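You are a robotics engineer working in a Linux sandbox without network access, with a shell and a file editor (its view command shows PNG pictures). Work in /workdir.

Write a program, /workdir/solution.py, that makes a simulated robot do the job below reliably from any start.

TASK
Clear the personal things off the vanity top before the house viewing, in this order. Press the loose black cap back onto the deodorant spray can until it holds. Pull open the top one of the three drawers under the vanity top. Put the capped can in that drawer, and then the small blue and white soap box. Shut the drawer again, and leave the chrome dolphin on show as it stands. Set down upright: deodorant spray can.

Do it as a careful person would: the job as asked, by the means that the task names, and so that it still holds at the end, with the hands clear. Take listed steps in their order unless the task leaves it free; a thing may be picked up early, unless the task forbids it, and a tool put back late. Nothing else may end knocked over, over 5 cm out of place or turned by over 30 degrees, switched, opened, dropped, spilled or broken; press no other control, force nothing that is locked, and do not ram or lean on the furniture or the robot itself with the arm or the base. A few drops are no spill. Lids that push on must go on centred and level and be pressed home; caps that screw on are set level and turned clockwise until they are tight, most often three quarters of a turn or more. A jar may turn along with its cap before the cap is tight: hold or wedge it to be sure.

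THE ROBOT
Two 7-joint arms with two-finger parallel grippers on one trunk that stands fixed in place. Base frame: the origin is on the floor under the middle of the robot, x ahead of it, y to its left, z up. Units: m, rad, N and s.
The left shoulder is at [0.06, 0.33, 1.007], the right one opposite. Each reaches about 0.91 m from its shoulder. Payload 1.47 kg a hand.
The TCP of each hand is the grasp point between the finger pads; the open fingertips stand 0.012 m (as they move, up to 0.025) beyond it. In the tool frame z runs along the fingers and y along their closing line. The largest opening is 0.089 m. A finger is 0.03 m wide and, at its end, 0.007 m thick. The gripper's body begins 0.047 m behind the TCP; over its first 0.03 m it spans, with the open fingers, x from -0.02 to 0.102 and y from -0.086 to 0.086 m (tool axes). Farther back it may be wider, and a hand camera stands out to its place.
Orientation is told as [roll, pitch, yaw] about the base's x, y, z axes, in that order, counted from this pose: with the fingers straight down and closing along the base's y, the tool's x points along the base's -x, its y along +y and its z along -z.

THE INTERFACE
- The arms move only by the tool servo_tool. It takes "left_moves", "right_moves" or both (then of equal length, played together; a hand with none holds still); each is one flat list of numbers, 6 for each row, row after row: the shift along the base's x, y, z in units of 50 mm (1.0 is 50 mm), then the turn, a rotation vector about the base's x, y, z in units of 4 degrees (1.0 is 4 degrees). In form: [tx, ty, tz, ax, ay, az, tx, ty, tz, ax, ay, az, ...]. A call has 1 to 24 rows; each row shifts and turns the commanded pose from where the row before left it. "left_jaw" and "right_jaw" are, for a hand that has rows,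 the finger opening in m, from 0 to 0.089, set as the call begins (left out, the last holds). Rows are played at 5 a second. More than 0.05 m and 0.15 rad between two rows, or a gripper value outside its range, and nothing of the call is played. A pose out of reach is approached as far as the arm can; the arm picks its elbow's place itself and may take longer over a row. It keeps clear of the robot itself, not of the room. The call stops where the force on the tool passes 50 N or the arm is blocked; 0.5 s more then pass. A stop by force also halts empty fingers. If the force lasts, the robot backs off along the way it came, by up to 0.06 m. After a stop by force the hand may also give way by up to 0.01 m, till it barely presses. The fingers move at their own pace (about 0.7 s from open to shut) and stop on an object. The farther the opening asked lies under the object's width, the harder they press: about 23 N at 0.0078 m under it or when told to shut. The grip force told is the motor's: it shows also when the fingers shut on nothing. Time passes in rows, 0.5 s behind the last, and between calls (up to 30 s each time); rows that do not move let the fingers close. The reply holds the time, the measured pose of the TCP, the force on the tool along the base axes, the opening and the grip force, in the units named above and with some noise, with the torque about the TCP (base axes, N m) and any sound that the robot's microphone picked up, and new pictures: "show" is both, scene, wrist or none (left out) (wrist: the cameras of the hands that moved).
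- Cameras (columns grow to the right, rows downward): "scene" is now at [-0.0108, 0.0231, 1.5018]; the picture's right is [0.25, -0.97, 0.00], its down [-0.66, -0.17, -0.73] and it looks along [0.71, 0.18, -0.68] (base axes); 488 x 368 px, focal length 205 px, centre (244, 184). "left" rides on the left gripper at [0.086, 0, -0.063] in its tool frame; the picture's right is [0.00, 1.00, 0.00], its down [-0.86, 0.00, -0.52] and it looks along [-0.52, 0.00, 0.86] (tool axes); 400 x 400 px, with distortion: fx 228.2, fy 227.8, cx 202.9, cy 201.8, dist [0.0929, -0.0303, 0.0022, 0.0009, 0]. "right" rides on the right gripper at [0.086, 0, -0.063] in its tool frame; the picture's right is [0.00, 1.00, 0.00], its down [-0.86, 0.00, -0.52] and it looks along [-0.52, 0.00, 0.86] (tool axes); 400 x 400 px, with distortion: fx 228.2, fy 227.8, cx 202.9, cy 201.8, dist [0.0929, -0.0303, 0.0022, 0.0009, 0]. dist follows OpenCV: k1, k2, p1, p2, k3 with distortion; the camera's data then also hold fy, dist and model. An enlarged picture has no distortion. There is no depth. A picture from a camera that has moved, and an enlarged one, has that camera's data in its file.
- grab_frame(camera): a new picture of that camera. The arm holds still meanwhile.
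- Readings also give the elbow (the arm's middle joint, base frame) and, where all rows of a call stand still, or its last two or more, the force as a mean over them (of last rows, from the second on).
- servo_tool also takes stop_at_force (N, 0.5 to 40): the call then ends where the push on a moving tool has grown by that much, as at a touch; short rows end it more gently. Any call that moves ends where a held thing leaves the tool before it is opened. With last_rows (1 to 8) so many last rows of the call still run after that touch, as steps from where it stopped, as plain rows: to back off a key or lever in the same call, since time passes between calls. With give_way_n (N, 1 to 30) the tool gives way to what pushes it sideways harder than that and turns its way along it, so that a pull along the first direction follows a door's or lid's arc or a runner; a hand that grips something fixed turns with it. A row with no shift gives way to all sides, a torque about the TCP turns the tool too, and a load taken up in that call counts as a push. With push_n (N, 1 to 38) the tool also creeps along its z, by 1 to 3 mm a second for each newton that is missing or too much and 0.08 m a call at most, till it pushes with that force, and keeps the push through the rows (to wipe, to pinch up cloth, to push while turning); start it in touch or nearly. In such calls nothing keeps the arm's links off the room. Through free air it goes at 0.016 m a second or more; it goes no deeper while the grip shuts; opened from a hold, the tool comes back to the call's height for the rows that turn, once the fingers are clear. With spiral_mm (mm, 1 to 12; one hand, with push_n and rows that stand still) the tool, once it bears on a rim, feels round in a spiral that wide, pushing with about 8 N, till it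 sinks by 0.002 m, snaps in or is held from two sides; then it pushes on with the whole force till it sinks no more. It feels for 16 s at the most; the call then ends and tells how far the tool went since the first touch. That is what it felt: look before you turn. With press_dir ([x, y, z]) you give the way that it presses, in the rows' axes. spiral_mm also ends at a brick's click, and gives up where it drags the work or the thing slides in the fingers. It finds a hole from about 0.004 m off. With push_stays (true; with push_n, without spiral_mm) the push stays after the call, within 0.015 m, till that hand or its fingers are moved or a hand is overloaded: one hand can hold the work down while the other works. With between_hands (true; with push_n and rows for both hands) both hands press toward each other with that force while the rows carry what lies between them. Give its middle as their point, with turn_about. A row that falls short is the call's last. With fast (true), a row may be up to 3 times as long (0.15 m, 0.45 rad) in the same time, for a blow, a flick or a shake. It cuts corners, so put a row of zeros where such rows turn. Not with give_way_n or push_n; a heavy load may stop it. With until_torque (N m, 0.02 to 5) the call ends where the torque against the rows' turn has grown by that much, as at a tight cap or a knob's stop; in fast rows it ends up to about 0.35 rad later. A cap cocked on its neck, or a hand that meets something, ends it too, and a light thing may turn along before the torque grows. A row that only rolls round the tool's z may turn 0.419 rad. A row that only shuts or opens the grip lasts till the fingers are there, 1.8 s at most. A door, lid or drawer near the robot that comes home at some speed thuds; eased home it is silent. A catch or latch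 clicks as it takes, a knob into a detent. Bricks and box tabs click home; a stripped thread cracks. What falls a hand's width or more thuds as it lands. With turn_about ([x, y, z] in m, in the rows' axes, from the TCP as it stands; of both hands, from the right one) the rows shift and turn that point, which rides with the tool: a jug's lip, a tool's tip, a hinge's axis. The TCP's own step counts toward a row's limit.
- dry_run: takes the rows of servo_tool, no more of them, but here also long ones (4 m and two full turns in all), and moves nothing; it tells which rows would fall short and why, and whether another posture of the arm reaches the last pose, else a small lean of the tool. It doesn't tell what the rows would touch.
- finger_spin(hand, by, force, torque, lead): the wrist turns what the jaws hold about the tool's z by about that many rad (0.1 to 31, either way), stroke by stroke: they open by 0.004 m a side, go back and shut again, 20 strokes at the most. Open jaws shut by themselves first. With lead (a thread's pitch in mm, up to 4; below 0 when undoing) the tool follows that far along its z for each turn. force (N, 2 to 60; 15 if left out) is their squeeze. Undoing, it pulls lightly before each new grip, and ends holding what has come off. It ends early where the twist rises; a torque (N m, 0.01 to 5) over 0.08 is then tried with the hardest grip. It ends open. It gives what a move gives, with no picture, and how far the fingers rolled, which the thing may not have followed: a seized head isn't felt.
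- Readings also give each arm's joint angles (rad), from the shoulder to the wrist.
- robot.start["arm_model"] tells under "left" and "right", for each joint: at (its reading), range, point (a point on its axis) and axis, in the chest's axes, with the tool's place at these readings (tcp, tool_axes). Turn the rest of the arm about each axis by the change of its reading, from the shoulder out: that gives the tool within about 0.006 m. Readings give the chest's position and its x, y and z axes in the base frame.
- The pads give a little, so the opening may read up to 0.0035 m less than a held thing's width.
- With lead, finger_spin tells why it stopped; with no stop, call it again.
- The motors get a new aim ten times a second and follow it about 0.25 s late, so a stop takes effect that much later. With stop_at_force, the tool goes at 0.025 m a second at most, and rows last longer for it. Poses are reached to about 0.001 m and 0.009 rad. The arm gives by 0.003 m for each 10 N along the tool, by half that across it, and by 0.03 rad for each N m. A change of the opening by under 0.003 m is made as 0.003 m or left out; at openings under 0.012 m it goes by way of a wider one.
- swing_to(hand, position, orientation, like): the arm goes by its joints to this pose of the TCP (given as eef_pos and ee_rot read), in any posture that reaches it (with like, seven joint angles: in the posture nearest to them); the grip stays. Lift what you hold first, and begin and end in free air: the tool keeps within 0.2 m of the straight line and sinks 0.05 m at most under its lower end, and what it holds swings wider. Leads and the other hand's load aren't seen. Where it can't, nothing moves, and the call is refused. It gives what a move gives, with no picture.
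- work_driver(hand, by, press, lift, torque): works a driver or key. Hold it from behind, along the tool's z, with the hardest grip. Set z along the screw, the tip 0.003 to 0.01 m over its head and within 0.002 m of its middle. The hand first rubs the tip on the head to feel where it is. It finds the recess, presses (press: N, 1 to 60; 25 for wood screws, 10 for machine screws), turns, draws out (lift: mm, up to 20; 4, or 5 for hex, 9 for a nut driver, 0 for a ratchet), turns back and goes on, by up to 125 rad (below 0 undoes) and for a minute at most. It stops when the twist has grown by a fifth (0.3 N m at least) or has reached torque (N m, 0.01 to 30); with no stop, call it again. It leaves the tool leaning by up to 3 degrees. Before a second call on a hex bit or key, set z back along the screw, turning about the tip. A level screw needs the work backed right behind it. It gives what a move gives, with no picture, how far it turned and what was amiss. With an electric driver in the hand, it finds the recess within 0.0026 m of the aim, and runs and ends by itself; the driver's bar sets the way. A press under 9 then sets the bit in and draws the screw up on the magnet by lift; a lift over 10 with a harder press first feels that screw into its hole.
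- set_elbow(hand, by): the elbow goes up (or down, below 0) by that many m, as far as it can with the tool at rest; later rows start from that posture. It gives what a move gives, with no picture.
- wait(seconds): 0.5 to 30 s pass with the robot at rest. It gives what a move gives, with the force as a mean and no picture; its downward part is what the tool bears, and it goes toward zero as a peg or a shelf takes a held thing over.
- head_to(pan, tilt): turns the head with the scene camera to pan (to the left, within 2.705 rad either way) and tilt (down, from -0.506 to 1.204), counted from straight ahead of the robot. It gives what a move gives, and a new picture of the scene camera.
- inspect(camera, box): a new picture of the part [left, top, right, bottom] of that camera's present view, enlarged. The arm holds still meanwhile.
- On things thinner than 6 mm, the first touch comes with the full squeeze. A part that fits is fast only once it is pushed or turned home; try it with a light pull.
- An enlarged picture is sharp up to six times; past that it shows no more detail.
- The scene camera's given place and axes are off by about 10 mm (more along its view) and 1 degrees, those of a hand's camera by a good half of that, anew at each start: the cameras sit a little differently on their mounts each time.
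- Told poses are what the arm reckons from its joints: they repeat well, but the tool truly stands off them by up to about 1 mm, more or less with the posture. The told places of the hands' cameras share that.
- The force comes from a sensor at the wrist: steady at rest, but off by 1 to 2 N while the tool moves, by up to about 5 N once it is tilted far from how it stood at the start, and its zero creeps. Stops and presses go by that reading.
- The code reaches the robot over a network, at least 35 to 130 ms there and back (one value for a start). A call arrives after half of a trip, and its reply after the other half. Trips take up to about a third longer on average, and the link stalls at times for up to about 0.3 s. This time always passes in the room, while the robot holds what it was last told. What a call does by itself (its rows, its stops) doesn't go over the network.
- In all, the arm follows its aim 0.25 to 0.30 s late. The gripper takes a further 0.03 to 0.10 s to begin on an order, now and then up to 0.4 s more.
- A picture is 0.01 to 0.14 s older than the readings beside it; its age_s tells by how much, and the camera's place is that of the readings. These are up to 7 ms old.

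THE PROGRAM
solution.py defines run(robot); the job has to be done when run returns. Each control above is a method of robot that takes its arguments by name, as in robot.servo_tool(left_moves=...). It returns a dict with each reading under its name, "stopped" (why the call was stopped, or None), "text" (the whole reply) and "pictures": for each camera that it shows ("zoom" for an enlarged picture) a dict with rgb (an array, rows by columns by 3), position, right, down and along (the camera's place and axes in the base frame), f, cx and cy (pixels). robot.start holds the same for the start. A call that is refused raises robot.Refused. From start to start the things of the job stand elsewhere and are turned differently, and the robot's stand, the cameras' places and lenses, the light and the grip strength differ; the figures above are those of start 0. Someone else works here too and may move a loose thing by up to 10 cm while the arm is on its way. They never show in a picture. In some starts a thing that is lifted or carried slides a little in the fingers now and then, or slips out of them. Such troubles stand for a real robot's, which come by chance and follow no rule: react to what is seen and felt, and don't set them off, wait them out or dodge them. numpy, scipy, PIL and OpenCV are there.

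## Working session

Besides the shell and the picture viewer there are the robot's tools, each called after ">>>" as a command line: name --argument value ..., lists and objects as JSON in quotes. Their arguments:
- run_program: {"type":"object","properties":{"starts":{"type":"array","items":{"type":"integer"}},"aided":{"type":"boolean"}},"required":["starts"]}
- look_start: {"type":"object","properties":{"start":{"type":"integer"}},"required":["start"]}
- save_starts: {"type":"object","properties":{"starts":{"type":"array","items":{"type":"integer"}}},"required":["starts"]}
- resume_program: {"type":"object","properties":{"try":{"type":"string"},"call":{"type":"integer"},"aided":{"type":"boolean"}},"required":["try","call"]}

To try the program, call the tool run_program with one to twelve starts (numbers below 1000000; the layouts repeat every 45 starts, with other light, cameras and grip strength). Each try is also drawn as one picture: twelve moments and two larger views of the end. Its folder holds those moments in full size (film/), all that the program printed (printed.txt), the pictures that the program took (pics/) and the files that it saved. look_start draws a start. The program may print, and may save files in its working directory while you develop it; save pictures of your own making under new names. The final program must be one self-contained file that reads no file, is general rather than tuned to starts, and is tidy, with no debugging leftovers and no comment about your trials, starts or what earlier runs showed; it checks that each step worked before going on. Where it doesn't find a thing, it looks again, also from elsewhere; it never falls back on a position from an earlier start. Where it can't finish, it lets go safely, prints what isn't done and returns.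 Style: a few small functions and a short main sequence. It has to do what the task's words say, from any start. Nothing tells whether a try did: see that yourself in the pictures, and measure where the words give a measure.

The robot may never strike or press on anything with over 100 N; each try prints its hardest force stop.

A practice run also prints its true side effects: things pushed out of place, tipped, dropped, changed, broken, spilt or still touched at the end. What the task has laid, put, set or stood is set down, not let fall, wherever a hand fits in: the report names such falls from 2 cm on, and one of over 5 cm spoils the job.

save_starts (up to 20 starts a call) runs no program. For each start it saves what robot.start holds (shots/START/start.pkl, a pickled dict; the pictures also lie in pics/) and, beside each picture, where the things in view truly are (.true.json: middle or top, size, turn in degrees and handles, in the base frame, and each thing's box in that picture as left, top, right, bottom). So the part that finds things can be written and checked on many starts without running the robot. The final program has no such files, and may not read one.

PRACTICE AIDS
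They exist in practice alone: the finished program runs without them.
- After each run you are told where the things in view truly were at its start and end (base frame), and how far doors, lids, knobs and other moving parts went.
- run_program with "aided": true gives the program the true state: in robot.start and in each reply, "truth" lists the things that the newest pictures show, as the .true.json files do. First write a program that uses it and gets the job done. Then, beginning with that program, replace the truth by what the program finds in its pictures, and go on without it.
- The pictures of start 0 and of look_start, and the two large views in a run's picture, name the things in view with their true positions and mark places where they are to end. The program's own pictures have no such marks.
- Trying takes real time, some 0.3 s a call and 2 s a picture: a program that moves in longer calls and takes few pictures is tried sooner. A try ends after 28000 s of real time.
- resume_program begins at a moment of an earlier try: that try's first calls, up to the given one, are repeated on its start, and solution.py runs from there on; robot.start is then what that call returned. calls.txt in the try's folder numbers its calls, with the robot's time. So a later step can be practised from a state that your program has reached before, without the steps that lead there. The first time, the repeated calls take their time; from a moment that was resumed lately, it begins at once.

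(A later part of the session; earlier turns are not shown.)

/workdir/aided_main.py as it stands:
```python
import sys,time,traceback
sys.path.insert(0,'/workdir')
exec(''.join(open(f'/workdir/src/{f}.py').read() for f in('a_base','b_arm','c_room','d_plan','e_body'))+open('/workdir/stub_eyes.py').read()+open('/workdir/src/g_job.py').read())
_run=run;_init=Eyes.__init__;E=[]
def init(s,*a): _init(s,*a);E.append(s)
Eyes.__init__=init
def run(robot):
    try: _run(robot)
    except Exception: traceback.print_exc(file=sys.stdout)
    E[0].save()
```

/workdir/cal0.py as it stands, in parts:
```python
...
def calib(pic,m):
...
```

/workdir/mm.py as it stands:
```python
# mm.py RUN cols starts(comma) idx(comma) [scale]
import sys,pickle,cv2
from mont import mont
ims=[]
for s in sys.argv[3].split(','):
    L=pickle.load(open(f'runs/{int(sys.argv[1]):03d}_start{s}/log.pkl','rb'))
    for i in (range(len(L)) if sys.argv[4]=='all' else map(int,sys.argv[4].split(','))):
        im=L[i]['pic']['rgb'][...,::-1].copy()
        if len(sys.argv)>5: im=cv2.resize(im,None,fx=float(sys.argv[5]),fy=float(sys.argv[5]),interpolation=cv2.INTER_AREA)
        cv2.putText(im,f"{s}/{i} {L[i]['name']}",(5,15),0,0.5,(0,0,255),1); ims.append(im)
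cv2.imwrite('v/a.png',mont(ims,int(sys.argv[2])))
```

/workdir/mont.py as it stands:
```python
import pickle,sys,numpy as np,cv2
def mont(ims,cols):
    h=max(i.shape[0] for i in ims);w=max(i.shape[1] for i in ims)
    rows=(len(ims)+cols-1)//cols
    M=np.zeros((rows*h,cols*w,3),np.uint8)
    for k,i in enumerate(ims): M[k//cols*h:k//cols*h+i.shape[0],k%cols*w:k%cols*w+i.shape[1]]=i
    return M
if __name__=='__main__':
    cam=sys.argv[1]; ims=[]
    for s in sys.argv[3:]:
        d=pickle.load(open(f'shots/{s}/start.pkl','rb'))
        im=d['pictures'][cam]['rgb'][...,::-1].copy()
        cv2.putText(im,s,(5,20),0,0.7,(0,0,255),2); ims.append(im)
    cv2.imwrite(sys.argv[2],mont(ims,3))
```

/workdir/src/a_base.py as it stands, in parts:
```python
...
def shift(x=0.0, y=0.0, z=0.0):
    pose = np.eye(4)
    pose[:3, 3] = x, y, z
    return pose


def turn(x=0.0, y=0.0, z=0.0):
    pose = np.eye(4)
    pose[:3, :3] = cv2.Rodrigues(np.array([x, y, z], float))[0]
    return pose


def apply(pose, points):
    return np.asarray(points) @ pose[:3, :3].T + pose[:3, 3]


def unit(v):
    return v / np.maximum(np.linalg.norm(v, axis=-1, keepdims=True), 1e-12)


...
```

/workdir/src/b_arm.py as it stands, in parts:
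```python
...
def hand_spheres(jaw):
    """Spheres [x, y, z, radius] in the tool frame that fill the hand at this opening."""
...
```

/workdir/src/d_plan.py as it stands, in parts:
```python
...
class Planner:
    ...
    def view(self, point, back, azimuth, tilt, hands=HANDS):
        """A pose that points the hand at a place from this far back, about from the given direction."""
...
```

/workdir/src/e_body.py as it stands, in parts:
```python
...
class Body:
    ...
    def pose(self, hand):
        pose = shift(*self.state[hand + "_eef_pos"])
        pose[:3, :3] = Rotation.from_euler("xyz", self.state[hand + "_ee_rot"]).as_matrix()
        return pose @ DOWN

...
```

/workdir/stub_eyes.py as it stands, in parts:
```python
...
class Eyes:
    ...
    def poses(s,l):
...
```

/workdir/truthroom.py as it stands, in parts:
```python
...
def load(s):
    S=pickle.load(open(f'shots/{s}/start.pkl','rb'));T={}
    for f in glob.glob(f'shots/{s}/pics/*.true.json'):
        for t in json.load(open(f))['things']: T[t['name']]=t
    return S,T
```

>>> run_program --starts '[0,2,5,7,8,10]' --aided true

```text
start 0: the program ran to its end; ended at 412 s after 226 calls; force stops 0; side effects: none; picture: runs/017_start0/film.png
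truly, at the start (base frame, m): deodorant can middle [0.84, -0.035, 0.927], turned 92.0 degrees; vanity top drawer middle [0.793, 0.06, 0.638], slid to 0.0 (shut 0.0, open 0.293); soap box middle [0.851, 0.136, 0.867], turned 96.0 degrees
truly, at the end (base frame, m): deodorant can middle [0.48, -0.046, 0.673], turned -165.0 degrees; vanity top drawer middle [0.522, 0.06, 0.638], slid to 0.2713 (shut 0.0, open 0.293); vanity top drawer top [0.582, 0.06, 0.596], turned -90.0 degrees; soap box middle [0.811, 0.153, 0.867], turned 89.0 degrees; window basin cold tap middle [0.205, -0.878, 0.919], turned to 0.0 degrees (shut 0.0, open 90.0)
truly, parts that move: vanity top drawer slides from 0 (shut) to 293 (open) mm: 0 at the start, 0 to 271.3 on the way, 271.3 at the end; vanity middle drawer slides from 0 (shut) to 293 (open) mm: 0 at the start, 0 to 0 on the way, 0 at the end; side basin cold tap turns from 0 (shut) to 90 (open) degrees: 0 at the start, 0 to 0 on the way, 0 at the end; window basin cold tap turns from 0 (shut) to 90 (open) degrees: 0 at the start, 0 to 0 on the way, 0 at the end
  held cap [0.  0.3 0.5] [0]
  press 0.0003 -0.0009 True [-3.1, -1.9, 16.4] 22.8
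  trouble: a move fell short 56.3
  slide 0.03 0.2719 0.0296 None
  brushes []
  held capped can [ 0.5 -0.1  0.4] [0]
  touch capped can -0.0
  brushes []
  brushes []
  touch top soap box -0.0006
  brushes []
  touch top soap box -0.0008
  brushes []
  touch top soap box -0.0008
  brushes []
  touch top soap box -0.0006
  brushes []
  touch top soap box -0.0006
Not done (it did not work): put the soap box in, shut the drawer

start 2: the program ran to its end; ended at 401 s after 214 calls; force stops 0; side effects: none; picture: runs/017_start2/film.png
truly, at the start (base frame, m): deodorant can middle [0.731, -0.236, 0.927], turned -169.0 degrees; vanity top drawer middle [0.743, 0.06, 0.638], slid to 0.0 (shut 0.0, open 0.293); soap box middle [0.874, 0.07, 0.867], turned -134.0 degrees; window basin hot tap middle [0.355, -0.878, 0.919], turned to 0.0 degrees (shut 0.0, open 90.0)
truly, at the end (base frame, m): deodorant can middle [0.706, -0.046, 0.673], turned -72.0 degrees; vanity top drawer middle [0.743, 0.06, 0.638], slid to -0.0 (shut 0.0, open 0.293); soap box middle [0.784, 0.048, 0.625], turned 118.0 degrees; lid middle [0.706, -0.046, 0.74], turned -85.0 degrees
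truly, parts that move: vanity top drawer slides from 0 (shut) to 293 (open) mm: 0 at the start, 0 to 282.2 on the way, -0 at the end; window basin hot tap turns from 0 (shut) to 90 (open) degrees: 0 at the start, 0 to 0 on the way, 0 at the end; side basin cold tap turns from 0 (shut) to 90 (open) degrees: 0 at the start, 0 to 0 on the way, 0 at the end; vanity middle drawer slides from 0 (shut) to 293 (open) mm: 0 at the start, 0 to 0 on the way, 0 at the end
  held cap [-0.   0.1 -1.1] [0]
  press 0.0002 -0.0013 True [-3.3, -1.8, 17.1] 27.5
  trouble: a move fell short 62.1
  slide 0.0299 0.2351 0.0299 None
  slide 0.018 0.2757 0.018 None
  brushes []
  held capped can [-1.3  0.7  1.6] [0]
  touch capped can 0.0006
  brushes []
  brushes []
  touch top soap box -0.0012
  brushes []
  held soap box [ 0.  -0.2  0. ] [1]
  touch soap box 0.0235
  trouble: the soap box did not come down where it should 298.1
  brushes []
  trouble: soap box was moved [-0.208 -0.124 -0.242] tcp 0.159 339.9
  brushes []
  slide 0.018 0.1215 0.018 None
  slide 0.0299 0.0001 0.0299 stopped in row 3 (right hand): the force on the tool changed by as much as was asked; the commanded pose now lies on the row's line, as far along as the tool got

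start 5: the program ran to its end; ended at 348 s after 183 calls; force stops 1, the hardest at 50 N; side effects: none; picture: runs/017_start5/film.png
truly, at the start (base frame, m): deodorant can middle [0.631, -0.075, 0.927], turned -88.0 degrees; vanity top drawer middle [0.693, 0.01, 0.638], slid to 0.0 (shut 0.0, open 0.293); soap box middle [0.644, 0.142, 0.867], turned 110.0 degrees
truly, at the end (base frame, m): deodorant can middle [0.656, -0.095, 0.673], turned -165.0 degrees; vanity top drawer middle [0.693, 0.01, 0.638], slid to -0.0 (shut 0.0, open 0.293); soap box middle [0.717, 0.024, 0.613], turned 105.0 degrees; lid middle [0.656, -0.095, 0.74], turned 121.0 degrees
truly, parts that move: vanity top drawer slides from 0 (shut) to 293 (open) mm: 0 at the start, 0 to 281 on the way, -0 at the end; vanity middle drawer slides from 0 (shut) to 293 (open) mm: 0 at the start, 0 to 0 on the way, 0 at the end; side basin cold tap turns from 0 (shut) to 90 (open) degrees: 0 at the start, 0 to 0 on the way, 0 at the end
  held cap [-0.1  0.5 -0.7] [0]
  press 0.001 -0.0009 True [-2.4, -1.2, 16.4] 21.3
  trouble: a move fell short 60.5
  slide 0.03 0.1731 0.03 None
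  slide 0.018 0.2752 0.018 None
  brushes []
  held capped can [ 0.7 -0.4  0.8] [0]
  touch capped can -0.0003
  brushes []
  brushes []
  held soap box [-0.1 -0.4  0.2] [0]
  touch soap box 0.0149
  trouble: the soap box did not come down where it should 251.4
  brushes []
  trouble: soap box was moved [-0.207 -0.118 -0.254] tcp 0.158 288.7
  brushes []
  slide 0.018 0.12 0.018 None
  slide 0.03 0.0029 0.03 stopped in row 3 (right hand): the force on the tool changed by as much as was asked; the commanded pose now lies on the row's line, as far along as the tool got

start 7: the program ran to its end; ended at 379 s after 203 calls; force stops 0; side effects: none; picture: runs/017_start7/film.png
truly, at the start (base frame, m): deodorant can middle [0.826, 0.123, 0.927], turned 89.0 degrees; vanity top drawer middle [0.743, 0.06, 0.638], slid to 0.0 (shut 0.0, open 0.293); soap box middle [0.838, -0.048, 0.867], turned 163.0 degrees
truly, at the end (base frame, m): deodorant can middle [0.708, -0.045, 0.673], turned 0.0 degrees; vanity top drawer middle [0.743, 0.06, 0.638], slid to 0.0 (shut 0.0, open 0.293); soap box middle [0.788, 0.046, 0.625], turned 120.0 degrees; lid middle [0.708, -0.045, 0.74], turned 120.0 degrees
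truly, parts that move: vanity top drawer slides from 0 (shut) to 293 (open) mm: 0 at the start, 0 to 281.6 on the way, 0 at the end; side basin cold tap turns from 0 (shut) to 90 (open) degrees: 0 at the start, 0 to 0 on the way, 0 at the end; side basin hot tap turns from 0 (shut) to 90 (open) degrees: 0 at the start, 0 to 0 on the way, 0 at the end; vanity middle drawer slides from 0 (shut) to 293 (open) mm: 0 at the start, 0 to 0 on the way, 0 at the end
  held cap [0.5 0.2 0. ] [0]
  press 0.0008 -0.0005 True [-4.0, 3.1, 16.5] 28.0
  trouble: a move fell short 70.1
  slide 0.0299 0.2354 0.0299 None
  slide 0.018 0.2742 0.018 None
  brushes []
  held capped can [ 1.2 -0.8 -0.1] [0]
  touch capped can -0.0
  brushes []
  brushes []
  held soap box [-7.5  0.2 11.6] [15]
  touch soap box 0.0146
  trouble: the soap box did not come down where it should 257.6
  brushes []
  trouble: soap box was moved [-0.331  0.093 -0.242] tcp 0.152 303.0
  brushes []
  slide 0.018 0.1182 0.018 None
  slide 0.0299 0.0003 0.0299 stopped in row 2 (right hand): the force on the tool changed by as much as was asked; the commanded pose now lies on the row's line, as far along as the tool got

start 8: the program ran to its end; ended at 329 s after 184 calls; force stops 0; side effects: none; picture: runs/017_start8/film.png
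truly, at the start (base frame, m): deodorant can middle [0.869, -0.018, 0.927], turned -9.0 degrees; vanity top drawer middle [0.695, 0.214, 0.638], slid to 0.0 (shut 0.0, open 0.293); soap box middle [0.754, 0.293, 0.867], turned 116.0 degrees
truly, at the end (base frame, m): deodorant can middle [0.762, 0.089, 0.673], turned -92.0 degrees; vanity top drawer middle [0.695, 0.214, 0.638], slid to -0.0 (shut 0.0, open 0.293); soap box middle [0.705, 0.204, 0.623], turned 120.0 degrees; lid middle [0.762, 0.089, 0.74], turned 149.0 degrees
truly, parts that move: vanity top drawer slides from 0 (shut) to 293 (open) mm: 0 at the start, 0 to 269.2 on the way, -0 at the end; side basin cold tap turns from 0 (shut) to 90 (open) degrees: 0 at the start, 0 to 0 on the way, 0 at the end; vanity middle drawer slides from 0 (shut) to 293 (open) mm: 0 at the start, 0 to 0 on the way, 0 at the end
  held cap [ 1.1 -1.3  1.3] [0]
  press 0.0007 -0.0006 True [-1.6, 1.7, 16.5] 28.3
  trouble: a move fell short 84.4
  slide 0.0297 0.2697 0.03 None
  brushes []
  held capped can [-3.6  0.4  3.4] [1]
  touch capped can 0.0001
  brushes []
  brushes []
  held soap box [-0.   0.4  0.7] [0]
  touch soap box 0.0166
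  trouble: the soap box did not come down where it should 237.9
  brushes []
  trouble: soap box was moved [-0.24  -0.28  -0.244] tcp 0.156 273.2
  brushes []
  slide 0.03 0.0011 0.03 stopped in row 3 (left hand): the force on the tool changed by as much as was asked; the commanded pose now lies on the row's line, as far along as the tool got

start 10: the program ran to its end; ended at 235 s after 154 calls; force stops 0; side effects: none; picture: runs/017_start10/film.png
truly, at the start (base frame, m): deodorant can middle [0.804, 0.06, 0.927], turned 88.0 degrees; vanity top drawer middle [0.693, 0.01, 0.638], slid to 0.0 (shut 0.0, open 0.293); soap box middle [0.582, -0.093, 0.867], turned -61.0 degrees; lid middle [0.68, -0.2, 0.871], turned 180.0 degrees
truly, at the end (base frame, m): deodorant can middle [0.804, 0.06, 0.927], turned 88.0 degrees; vanity top drawer middle [0.693, 0.01, 0.638], slid to 0.0 (shut 0.0, open 0.293); soap box middle [0.582, -0.093, 0.867], turned -61.0 degrees; lid middle [0.805, 0.06, 1.028], turned -10.0 degrees; window basin cold tap middle [0.105, -0.928, 0.919], turned to 0.0 degrees (shut 0.0, open 90.0)
truly, parts that move: vanity top drawer slides from 0 (shut) to 293 (open) mm: 0 at the start, 0 to 0 on the way, 0 at the end; side basin cold tap turns from 0 (shut) to 90 (open) degrees: 0 at the start, 0 to 0 on the way, 0 at the end; side basin hot tap turns from 0 (shut) to 90 (open) degrees: 0 at the start, 0 to 0 on the way, 0 at the end; window basin cold tap turns from 0 (shut) to 90 (open) degrees: 0 at the start, 0 to 0 on the way, 0 at the end
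  trouble: a thing slipped out of the fingers 54.8
  TILTED {'name': 'lid', 'centre': [0.57, 0.062, 0.874], 'size': [0.048, 0.048, 0.043], 'yaw': -38.0, 'tilt': 90, 'foot_top_z': [0.84, 0.907]}
  TILTED {'name': 'lid', 'centre': [0.57, 0.062, 0.874], 'size': [0.048, 0.048, 0.043], 'yaw': -38.0, 'tilt': 90, 'foot_top_z': [0.84, 0.907]}
  TILTED {'name': 'lid', 'centre': [0.57, 0.062, 0.874], 'size': [0.048, 0.048, 0.043], 'yaw': -38.0, 'tilt': 90, 'foot_top_z': [0.84, 0.907]}
  held cap [ 0.  -0.6 -0.5] [91]
  TILTED {'name': 'lid', 'centre': [0.722, 0.096, 1.052], 'size': [0.048, 0.048, 0.043], 'yaw': -25.0, 'tilt': 91, 'foot_top_z': [1.018, 1.086]}
  trouble: the cap did not come down on the can 101.5
  TILTED {'name': 'lid', 'centre': [0.802, 0.061, 1.028], 'size': [0.048, 0.048, 0.043], 'yaw': -25.0, 'tilt': 90, 'foot_top_z': [0.994, 1.061]}
  trouble: cap was moved [ 0.232 -0.001  0.154] tcp 0.156 136.0
  TILTED {'name': 'lid', 'centre': [0.802, 0.061, 1.028], 'size': [0.048, 0.048, 0.043], 'yaw': -25.0, 'tilt': 90, 'foot_top_z': [0.994, 1.061]}
  TILTED {'name': 'lid', 'centre': [0.802, 0.061, 1.028], 'size': [0.048, 0.048, 0.043], 'yaw': -25.0, 'tilt': 90, 'foot_top_z': [0.994, 1.061]}
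  TILTED {'name': 'lid', 'centre': [0.802, 0.061, 1.028], 'size': [0.048, 0.048, 0.043], 'yaw': -25.0, 'tilt': 90, 'foot_top_z': [0.994, 1.061]}
  held cap [-1.2 -0.7  0.9] [90]
  TILTED {'name': 'lid', 'centre': [0.716, 0.074, 1.052], 'size': [0.048, 0.048, 0.043], 'yaw': -9.0, 'tilt': 90, 'foot_top_z': [1.019, 1.086]}
  trouble: the cap did not come down on the can 181.9
  TILTED {'name': 'lid', 'centre': [0.804, 0.06, 1.028], 'size': [0.048, 0.048, 0.043], 'yaw': -9.0, 'tilt': 90, 'foot_top_z': [0.994, 1.061]}
  TILTED {'name': 'lid', 'centre': [0.804, 0.06, 1.028], 'size': [0.048, 0.048, 0.043], 'yaw': -9.0, 'tilt': 90, 'foot_top_z': [0.994, 1.061]}
  TILTED {'name': 'lid', 'centre': [0.804, 0.06, 1.028], 'size': [0.048, 0.048, 0.043], 'yaw': -9.0, 'tilt': 90, 'foot_top_z': [0.994, 1.061]}
  held cap [-1.9 -0.8 -1.7] [91]
  TILTED {'name': 'lid', 'centre': [0.714, 0.075, 1.053], 'size': [0.048, 0.048, 0.043], 'yaw': -11.0, 'tilt': 91, 'foot_top_z': [1.019, 1.086]}
  trouble: the cap did not come down on the can 230.2
Not done (the cap did not come down on the can): cap the can, open the drawer, put the can in, put the soap box in, shut the drawer
```

```bash
cd /workdir; python - <<'EOF'
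import pickle,cv2
from mont import mont
ims=[]
for s in (0,2,5,7,8):
    L=pickle.load(open(f'runs/017_start{s}/log.pkl','rb'))
    D=[l for l in L if l['name']=='drawer']
    print(s,[(i,l['name'][:1]+l['name'][5:11]) for i,l in enumerate(L) if l['name'][:4] in('held','draw')],[t['now'] for t in D[0]['truth'] if 'now' in t],D[0]['out'])
    for l in (D[0],D[1],D[-1]): ims.append(l['pic']['rgb'][...,::-1])
cv2.imwrite('v/a.png',cv2.resize(mont([ims[i] for i in (0,3,6,9,12,1,4,7,10,13,2,5,8,11,14)],5),None,fx=.85,fy=.85,interpolation=cv2.INTER_AREA))
EOF
```

```text
0 [(9, 'hcap'), (14, 'dr'), (21, 'hcapped'), (22, 'dr'), (23, 'dr'), (28, 'dr'), (33, 'dr'), (38, 'dr'), (43, 'dr')] [0.2713] 0.2719
2 [(9, 'hcap'), (14, 'dr'), (21, 'hcapped'), (22, 'dr'), (23, 'dr'), (28, 'dr'), (35, 'hsoap b'), (36, 'dr'), (41, 'dr')] [0.2814] 0.2757
5 [(9, 'hcap'), (14, 'dr'), (21, 'hcapped'), (22, 'dr'), (23, 'dr'), (30, 'hsoap b'), (31, 'dr'), (36, 'dr')] [0.2798] 0.27520000000000006
7 [(9, 'hcap'), (14, 'dr'), (21, 'hcapped'), (22, 'dr'), (23, 'dr'), (30, 'hsoap b'), (31, 'dr'), (36, 'dr')] [0.2815] 0.27420000000000005
8 [(9, 'hcap'), (14, 'dr'), (21, 'hcapped'), (22, 'dr'), (23, 'dr'), (30, 'hsoap b'), (31, 'dr'), (36, 'dr')] [0.2692] 0.2696905263445492
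```

View /workdir/v/a.png

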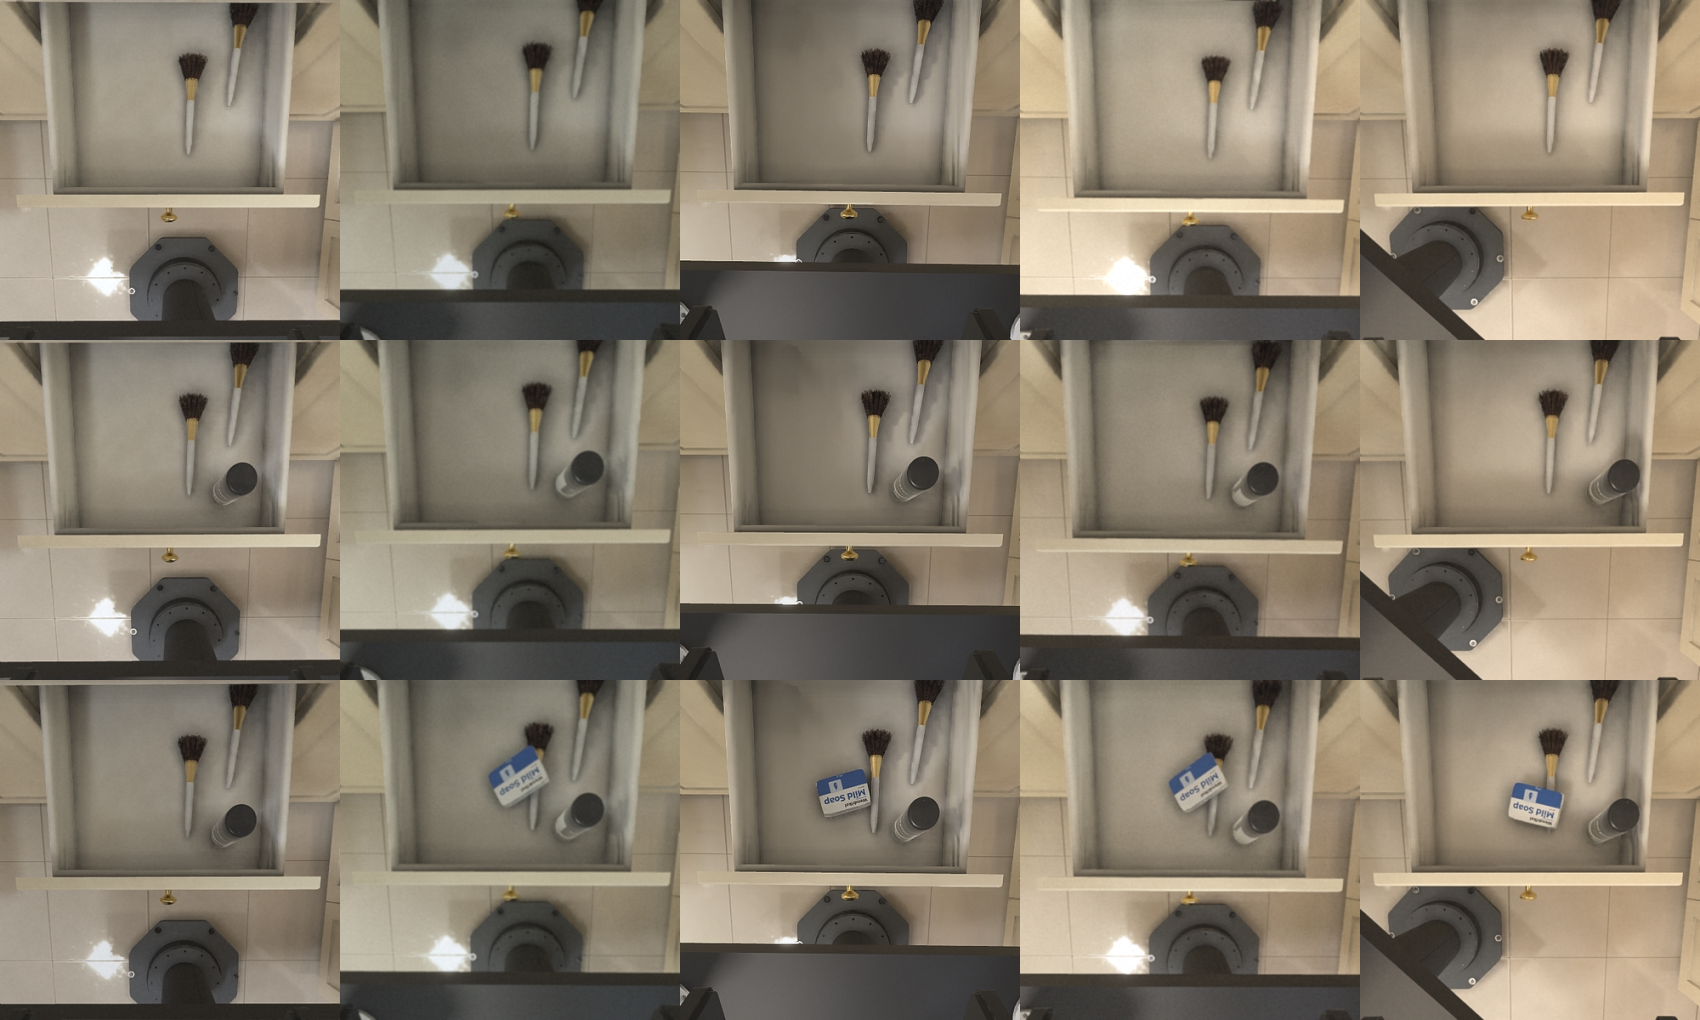

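```bash
cd /workdir && python - <<'EOF'
import pickle,cv2
from mont import mont
ims=[]
for s,idx in ((0,(9,21,27,32)),(2,(9,21,34,35)),(7,(21,29,30)),(8,(9,20,21,30)),(10,(9,10,12,14,15))):
    L=pickle.load(open(f'runs/017_start{s}/log.pkl','rb'))
    for i in idx:
        im=L[i]['pic']['rgb'][...,::-1].copy();cv2.putText(im,f"{s}/{i} {L[i]['name']}",(5,20),0,0.6,(0,0,255),2);ims.append(im)
cv2.imwrite('v/a.png',cv2.resize(mont(ims,5),None,fx=.85,fy=.85,interpolation=cv2.INTER_AREA))
L=pickle.load(open(f'runs/017_start0/log.pkl','rb'))
for l in L[23:]:
    if l['name'][:5]=='track': print(l['cam'],l['state'][l['cam']+'_eef_pos'],l['state'][l['cam']+'_ee_rot'],[(t['centre'],t['yaw']) for t in l['truth'] if t['name'][0]=='s'])
EOF
sed -n 100,118p runs/017_start0/calls.txt | tr '\n' ';'
```

```text
100 172.2 s inspect;101 174.3 s swing_to;102 176.9 s swing_to;103 179.7 s swing_to;104 182.4 s swing_to;105 184.4 s swing_to;106 186.5 s swing_to;107 187.5 s servo_tool;108 187.6 s inspect;109 187.6 s inspect;110 187.7 s inspect;111 190.4 s swing_to;112 193.1 s swing_to;113 195.0 s swing_to;114 197.1 s swing_to;115 199.8 s swing_to;116 202.1 s servo_tool;117 202.1 s inspect;118 204.0 s servo_tool;Traceback (most recent call last):
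  File "<stdin>", line 11, in <module>
KeyError: 'yaw'
```

View /workdir/v/a.png

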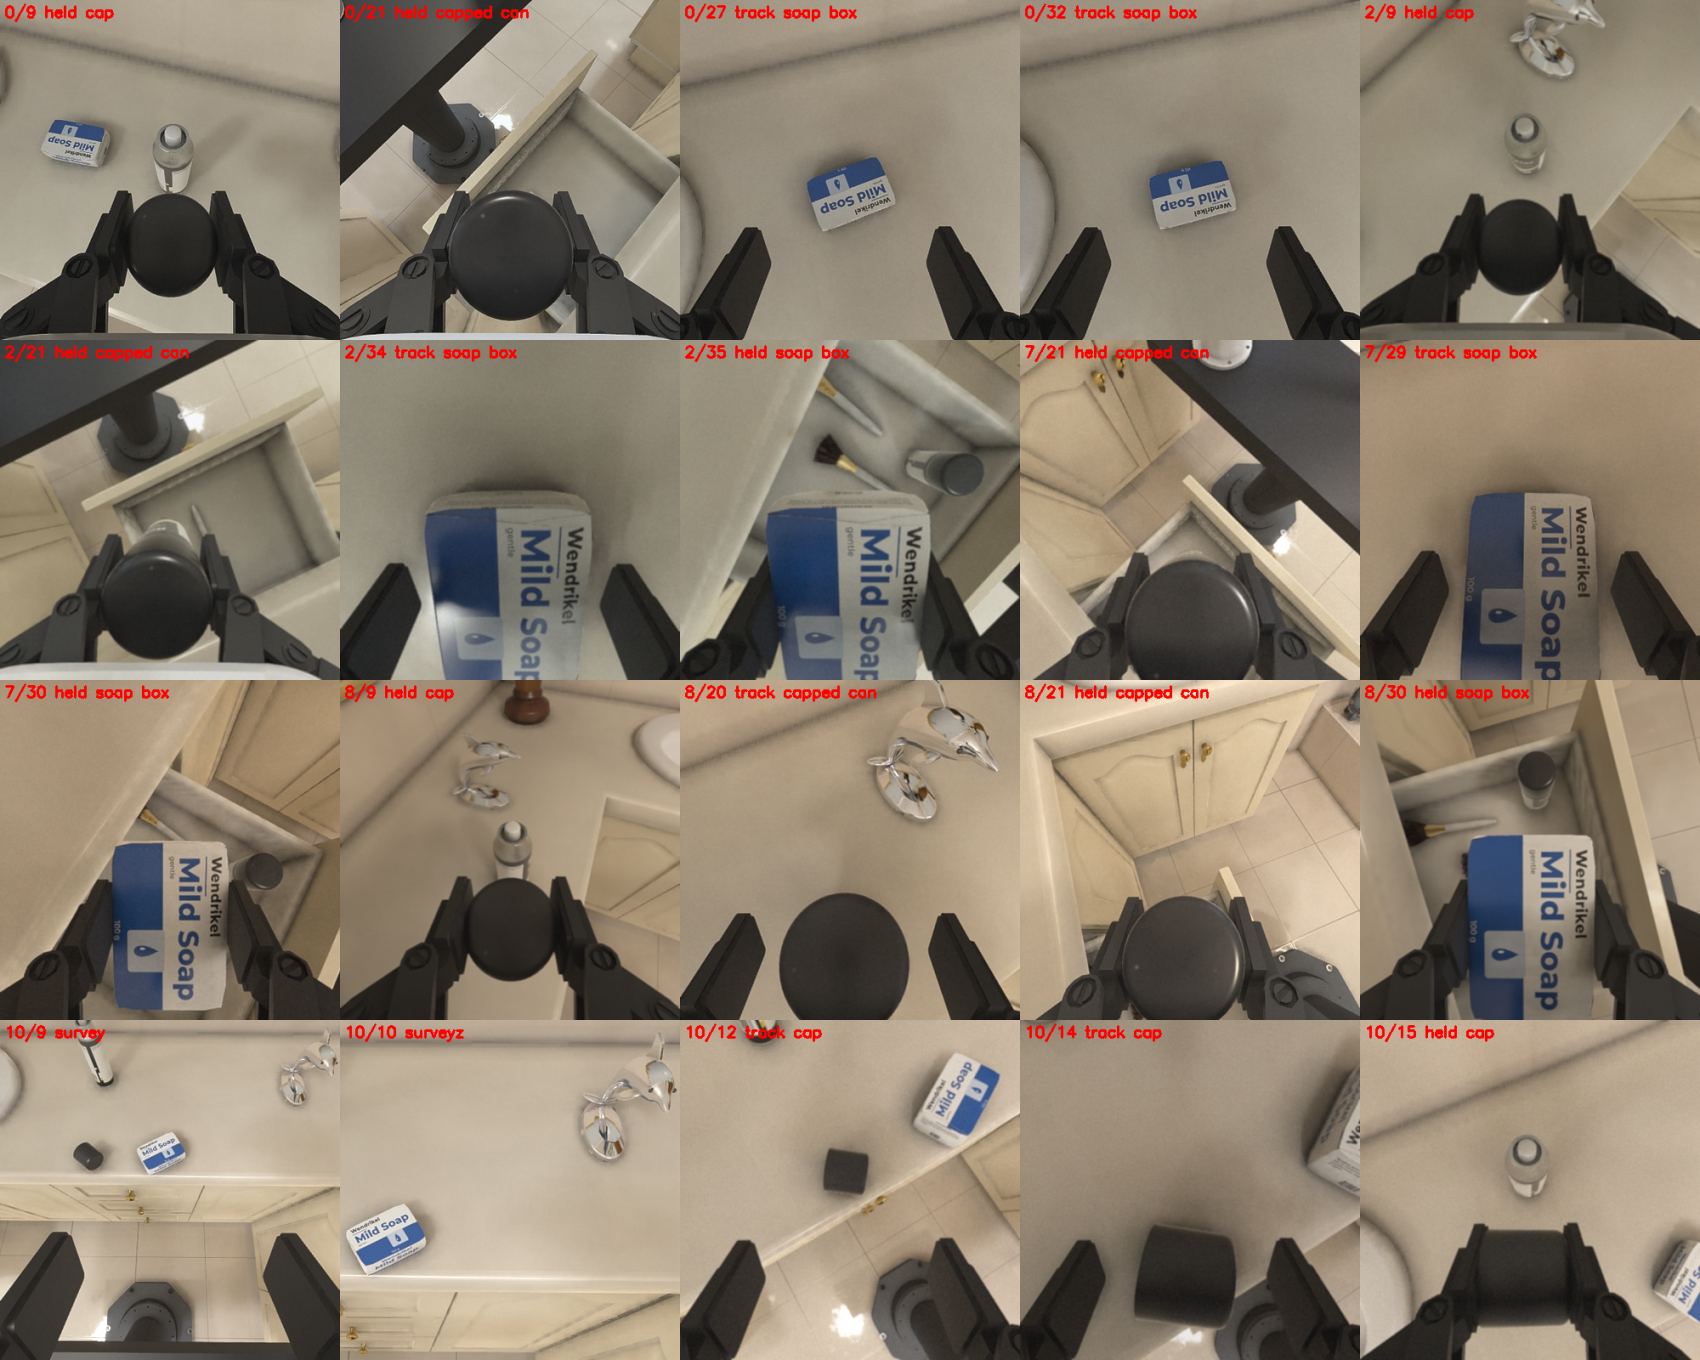

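```bash
cd /workdir
cat > src/f_see.py <<'EOF'
# ---------------------------------------------------------------- pictures

CAMERA = shift(0.086, 0, -0.063) @ turn(y=-np.arctan2(0.5178, 0.8555)) @ turn(z=np.pi / 2)  # in the tool frame

Edges = namedtuple("Edges", "points along faces")  # samples, their share of the edge, the normals beside it


def blur(image, sigma):
    return cv2.GaussianBlur(image, (0, 0), sigma)


def sample(image, pixels):
    return map_coordinates(image, [pixels[..., 1] - 0.5, pixels[..., 0] - 0.5], order=1, mode="nearest")


class View:
    """An undistorted picture with its camera's pose (x right, y down, z ahead)."""

    def __init__(self, picture, mount=np.eye(4)):
        self.pose = shift(*picture["position"])
        self.pose[:3, :3] = np.transpose([picture["right"], picture["down"], picture["along"]])
        self.pose = self.pose @ mount
        self.f, self.centre = picture["f"], np.array([picture["cx"], picture["cy"]])
        self.log = np.log(picture["rgb"].astype(np.float32) + 15)
        self.size = np.array(self.log.shape[1::-1])
        self.clear = np.ones(self.log.shape[:2], np.float32)

    def project(self, points):
        local = (points - self.pose[:3, 3]) @ self.pose[:3, :3]
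        return local[..., :2] / np.maximum(local[..., 2:], 1e-3) * self.f + self.centre

    def scale(self, point):
        """Pixels per metre at a point."""
        return self.f / max((point - self.pose[:3, 3]) @ self.pose[:3, 2], 1e-3)

    def shows(self, pixels):
        return ((pixels > 2) & (pixels < self.size - 2)).all(-1) & (sample(self.clear, pixels) > 0.9)

    def hide(self, centres, radii):
        """Leave out of account what these spheres cover."""
        for centre, radius in zip(centres, radii):
            if self.scale(centre) * radius < 150:
                cv2.circle(self.clear, self.project(centre).astype(int).tolist(),
                           int(self.scale(centre) * radius * 1.15) + 2, 0, -1)


def segment(first, last, count, faces=((0, 0, 0), (0, 0, 0))):
    first, last = np.array(first, float), np.array(last, float)
    return Edges(first + (last - first) * (np.arange(count)[:, None] + 0.5) / count,
                 np.tile((last - first) / count, (count, 1)), np.tile(np.array(faces, float), (count, 1, 1)))


def joined(parts):
    return Edges(*map(np.concatenate, zip(*parts)))


def finger_edges():
    """The outline of the fully open fingers in the tool frame."""
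    lines = [((0.01479, 0.0497, 0.01099), (0.01479, 0.047, 0.01099), 4),
             ((0.01, 0.0444, 0.01232), (-0.01, 0.0444, 0.01232), 10),
             ((-0.01585, 0.0444, 0.007), (-0.01585, 0.0444, -0.02), 10),
             ((0.01479, 0.05116, -0.005), (0.01479, 0.05116, 0.009), 10)]
    return joined([segment(a, b, count) for a, b, count in lines] +
                  [segment(np.multiply(b, (1, -1, 1)), np.multiply(a, (1, -1, 1)), count) for a, b, count in lines])
EOF
cat > dev.py <<'EOF'
import pickle,glob,sys,os,time,json
exec(''.join(open(f'/workdir/src/{f}.py').read() for f in('a_base','b_arm','c_room','d_plan','e_body','f_see')))
from mont import mont
def logs(run,starts=None):
    for f in sorted(glob.glob(f'/workdir/runs/{run:03d}_start*/log.pkl'),key=lambda f:int(f.split('start')[1].split('/')[0])):
        s=int(f.split('start')[1].split('/')[0])
        if starts is None or s in starts: yield s,pickle.load(open(f,'rb'))
def toolpose(l):
    h=l['cam'];p=shift(*l['state'][h+'_eef_pos']);p[:3,:3]=Rotation.from_euler('xyz',l['state'][h+'_ee_rot']).as_matrix();return p@DOWN
EOF
cat > t5.py <<'EOF'
from dev import *
import cal0
# calibration on undistorted pictures vs the raw start pictures
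for s,L in logs(17):
    for h in HANDS:
        S=pickle.load(open(f'shots/{s}/start.pkl','rb'))
        r=cal0.calib(S['pictures'][h],cal0.M);print(s,h,'raw',(r[0]*1e3).round(1),round(r[3],2))
        n=0
        for l in L:
            if l['cam']==h and l['pic']['f']<245 and l['state'][h+'_grip_width']>.088 and n<4:
                r=cal0.calib(l['pic'],cal0.M);print('    ',l['name'][:9],(r[0]*1e3).round(1),round(r[3],2));n+=1
    if s>=2: break
print((np.linalg.inv(toolpose(L[2])@CAMERA)@View(L[2]['pic']).pose).round(4))
EOF
export OMP_NUM_THREADS=1 OPENBLAS_NUM_THREADS=1; python t5.py
```

```text
0 left raw [ 2.6 -3.6 -0.8  9.1  0.2  5.4] 0.1
     track soa [ 2.4 -3.5 -0.8  9.7  0.5  5.2] 0.1
     track soa [ 2.4 -3.5 -0.9 10.   0.5  5.1] 0.1
     track soa [ 2.3 -3.8 -1.1  7.   0.9  4.7] 0.11
     track soa [ 2.4 -3.5 -0.9 10.   0.2  5.2] 0.1
0 right raw [ 1.1  6.7  0.2 -1.7 -4.5 -2.3] 0.06
     front [ 0.9  6.8  0.2 -0.5 -3.4 -2.5] 0.06
     survey [ 1.   6.7  0.2 -1.5 -3.9 -2.7] 0.06
     track cap [ 0.9  6.7  0.2 -1.3 -3.1 -2.7] 0.06
     track cap [ 1.   6.7  0.2 -1.3 -3.9 -2.4] 0.06
2 left raw [ 1.2  2.  14.3 12.5 -3.2 -3.8] 0.4
     track soa [ 1.9  1.2 14.8  3.1 -7.7 -1. ] 0.23
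     track soa [ 1.3  1.4 14.7  5.8 -3.2 -2.4] 0.26
     track soa [ 1.8  1.2 14.8  2.8 -7.6 -1.4] 0.24
     track soa [ 1.6  1.2 14.8  1.8 -5.6 -1.6] 0.23
2 right raw [ 6.4  4.7 -6.3  2.4 -0.  -1.9] 0.12
     front [ 6.6  5.5 -6.5 10.  -0.5 -0.1] 0.14
     survey [ 6.5  5.3 -6.5  8.3 -0.3 -0.8] 0.12
     track cap [ 6.8  4.8 -6.3  3.4 -2.7 -1. ] 0.18
     track cap [ 6.7  5.4 -6.5  9.1 -1.3 -0.5] 0.13
[[ 1.e+00 -9.e-04 -0.e+00 -0.e+00]
 [ 8.e-04  1.e+00  4.e-04 -5.e-04]
 [ 0.e+00 -4.e-04  1.e+00 -6.e-04]
 [ 0.e+00  0.e+00  0.e+00  1.e+00]]
```

```bash
cd /workdir && cat > src/f_see.py <<'EOF'
# ---------------------------------------------------------------- pictures

CAMERA = shift(0.086, 0, -0.063) @ turn(y=-np.arctan2(0.5178, 0.8555)) @ turn(z=np.pi / 2)  # in the tool frame

Edges = namedtuple("Edges", "points along faces")  # samples, the stretch each stands for, the normals beside it


def blur(image, sigma):
    return cv2.GaussianBlur(image, (0, 0), sigma)


def sample(image, pixels):
    return map_coordinates(image, [pixels[..., 1] - 0.5, pixels[..., 0] - 0.5], order=1, mode="nearest")


def moved(step):
    return shift(*step[:3]) @ turn(*step[3:])


class View:
    """An undistorted picture with its camera's pose (x right, y down, z ahead)."""

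    def __init__(self, picture, mount=np.eye(4)):
        self.pose = shift(*picture["position"])
        self.pose[:3, :3] = np.transpose([picture["right"], picture["down"], picture["along"]])
        self.pose = self.pose @ mount
        self.f, self.centre = picture["f"], np.array([picture["cx"], picture["cy"]])
        self.rgb = blur(picture["rgb"].astype(np.float32), 0.8)
        self.gray, self.size = self.rgb.mean(2), np.array(self.rgb.shape[1::-1])
        self.clear = np.ones_like(self.gray)

    def project(self, points):
        local = (points - self.pose[:3, 3]) @ self.pose[:3, :3]
        return local[..., :2] / np.maximum(local[..., 2:], 1e-3) * self.f + self.centre

    def on_level(self, pixels, z):
        """Where the pixels' rays meet the level plane at height z."""
        rays = np.insert((pixels - self.centre) / self.f, 2, 1, axis=-1) @ self.pose[:3, :3].T
        return self.pose[:3, 3] + rays * (z - self.pose[2, 3]) / np.minimum(rays[..., 2:], -1e-3)

    def scale(self, point):
        """Pixels per metre at a point."""
        return self.f / max((point - self.pose[:3, 3]) @ self.pose[:3, 2], 1e-3)

    def shows(self, pixels):
        return ((pixels > 2) & (pixels < self.size - 2)).all(-1) & (sample(self.clear, pixels) > 0.9)

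    def hide(self, centres, radii):
        """Leave out of account what these spheres cover."""
        for centre, radius in zip(centres, radii):
            if self.scale(centre) * radius < 0.5 * self.f:
                cv2.circle(self.clear, self.project(centre).astype(int).tolist(),
                           int(self.scale(centre) * radius * 1.1) + 2, 0, -1)

    def outline(self, edges, poses):
        """Pixels and normals of the edges at the pose(s), and their lengths where they face the camera."""
        turned = np.swapaxes(poses[..., :3, :3], -1, -2)
        points = edges.points @ turned + poses[..., None, :3, 3]
        pixels = self.project(points)
        along = self.project(points + edges.along @ turned) - pixels
        sight = (self.pose[:3, 3] - points) @ poses[..., :3, :3]
        facing = ((sight[..., None, :] * edges.faces).sum(-1) >= 0).any(-1)
        return pixels, unit(along[..., ::-1] * (1, -1)), np.linalg.norm(along, axis=-1) * facing

    def step(self, pixels, normals):
        """How much the colour changes across the pixels."""
        change = [sample(plane, pixels + normals) - sample(plane, pixels - normals) for plane in self.rgb.T.swapaxes(1, 2)]
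        return np.sqrt(np.mean(np.square(change), 0))

    def rise(self, pixels, normals):
        return sample(self.gray, pixels + 0.7 * normals) - sample(self.gray, pixels - 0.7 * normals)

    def groove(self, pixels, normals):
        sides = sample(self.gray, pixels + 2.5 * normals), sample(self.gray, pixels - 2.5 * normals)
        return np.minimum(*sides) - sample(self.gray, pixels)


def segment(first, last, count, faces=((0, 0, 0), (0, 0, 0))):
    first, last = np.array(first, float), np.array(last, float)
    return Edges(first + (last - first) * (np.arange(count)[:, None] + 0.5) / count,
                 np.tile((last - first) / count, (count, 1)), np.tile(np.array(faces, float), (count, 1, 1)))


def joined(parts):
    return Edges(*map(np.concatenate, zip(*parts)))


def finger_edges():
    """The outline of the fully open fingers in the tool frame."""
    lines = [((0.01479, 0.0497, 0.01099), (0.01479, 0.047, 0.01099), 4),
             ((0.01, 0.0444, 0.01232), (-0.01, 0.0444, 0.01232), 10),
             ((-0.01585, 0.0444, 0.007), (-0.01585, 0.0444, -0.02), 10),
             ((0.01479, 0.05116, -0.005), (0.01479, 0.05116, 0.009), 10)]
    return joined([segment(b, a, count) for a, b, count in lines] +
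                  [segment(np.multiply(a, (1, -1, 1)), np.multiply(b, (1, -1, 1)), count) for a, b, count in lines])


def fit(view, edges, pose_of, spread, reaches, response, least=3.0):
    """Small steps, expected within `spread`, that lay the edges at pose_of(steps) on those in the picture.

    Also returns each sample's miss in pixels (infinite without an edge) and its length in view.
    """
    steps = np.zeros(len(spread))
    for reach in reaches:
        pixels, normals, lengths = view.outline(edges, pose_of(steps))
        lengths = lengths * view.shows(pixels)
        offsets = np.linspace(-reach, reach, 41)
        strength = response(pixels[:, None] + offsets[:, None] * normals[:, None], normals[:, None])
        best = (strength * (1 - 0.5 * (offsets / reach) ** 2)).argmax(1)[:, None]
        peak = np.take_along_axis(strength, best, 1)
        crest = np.maximum(strength - 0.6 * peak, 1e-9) * (np.abs(offsets - offsets[best]) < 2)
        targets = pixels + normals * (crest @ offsets / crest.sum(1))[:, None]
        weights = np.sqrt(lengths / (lengths.mean() + 1e-9)) * np.clip(peak[:, 0] / least - 1, 0, 1)

        def misses(trial):
            return ((view.project(apply(pose_of(trial), edges.points)) - targets) * normals).sum(1)

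        steps = least_squares(lambda trial: np.r_[misses(trial) * weights * 6 / reach, trial / spread], steps,
                              loss="soft_l1", x_scale=spread, max_nfev=20).x
    return steps, np.where(peak[:, 0] > least, np.abs(misses(steps)), np.inf), lengths


def measure_mount(view, tool):
    """How the hand's camera truly sits on its mount, from the open fingers in its picture; and the misfit."""
    edges, smooth = finger_edges(), blur(np.log(view.gray + 15), 1.5)
    slips = np.stack(np.meshgrid(*[np.arange(-34, 35, 2)] * 2), -1).reshape(-1, 1, 2)

    def fingers(step):
        return view.pose @ np.linalg.inv(moved(step)) @ np.linalg.inv(view.pose) @ tool

    guesses = []
    for depth in np.arange(-0.018, 0.0181, 0.003):
        pixels, normals, _ = view.outline(edges, fingers([0, 0, depth, 0, 0, 0]))
        contrast = (sample(smooth, pixels + slips + 3 * normals) - sample(smooth, pixels + slips - 3 * normals)).mean(1)
        guesses.append((contrast.max(), *(-slips[contrast.argmax(), 0] * (0.1 - depth) / view.f), depth, 0, 0, 0))
    guess = np.array(max(guesses)[1:])
    step, misses, _ = fit(view, edges, lambda step: fingers(guess + step), np.repeat([0.008, 0.007], 3),
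                          (6, 3, 2), view.rise)
    return guess + step, np.minimum(misses, 2).mean()
EOF
cat >> dev.py <<'EOF'
def mounts(L,n=4):
    M={}
    for l in L:
        h=l['cam']
        if h!='scene' and l['pic']['f']<245 and l['state'][h+'_grip_width']>.088 and len(M.setdefault(h,[]))<n:
            M[h].append(measure_mount(View(l['pic']),toolpose(l)))
    return {h:moved(np.average([m[0] for m in ms],0,[m[1]**-4 for m in ms])) for h,ms in M.items()},M
def views(runs,starts=None):
    for run in runs:
        for s,L in logs(run,starts):
            f=f'/workdir/runs/{run:03d}_start{s}/mounts.pkl'
            if not os.path.exists(f): pickle.dump(mounts(L)[0],open(f,'wb'))
            M=pickle.load(open(f,'rb'))
            for i,l in enumerate(L):
                if l['cam']=='scene' or l['cam'] in M:
                    l.update(id=f'{run}/{s}/{i}',mount=M.get(l['cam'],np.eye(4)),T={t['name']:t for t in (l['truth'] or [])[::-1]});yield l
def mkview(l):
    v=View(l['pic'],l['mount'])
    if l['cam']!='scene':
        sp=hand_spheres(l['state'][l['cam']+'_grip_width']);v.hide(apply(toolpose(l),sp[:,:3]),sp[:,3])
    return v
EOF
cat > t5.py <<'EOF'
from dev import *
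for s,L in logs(17):
    t=time.time();M=mounts(L,3)[1]
    for h in M:
        for m in M[h]: print(s,h,(m[0]*1e3).round(1),round(m[1],2))
    print(time.time()-t)
    if s>=2: break
EOF
export OMP_NUM_THREADS=1 OPENBLAS_NUM_THREADS=1; python t5.py
```

```text
0 right [ 0.3  7.4  0.4 -1.2 -1.5 -1.4] 0.06
0 right [ 0.8  7.4  0.3 -2.3 -2.7 -2.9] 0.06
0 right [ 0.5  7.2  0.4 -2.2 -1.4 -1.3] 0.05
0 left [ 2.9 -3.4 -0.5  6.9  1.9  6.5] 0.08
0 left [ 2.7 -3.8 -0.3  6.   1.7  6. ] 0.08
0 left [ 2.8 -4.1 -0.8  2.5  0.4  4.1] 0.09
0.9312007427215576
2 right [ 6.6  6.4 -6.  14.1 -0.2 -1.4] 0.14
2 right [ 6.1  6.5 -6.2 12.5  0.2 -2.1] 0.12
2 right [ 7.   5.7 -5.8  4.  -3.1 -2.4] 0.24
2 left [ 1.7  1.4 15.1  7.  -8.8 -2.3] 0.19
2 left [ 1.9  1.4 14.5  8.6 -7.1 -3.2] 0.27
2 left [ 2.3  1.8 15.1  7.4 -7.9 -2.8] 0.19
0.9245712757110596
```

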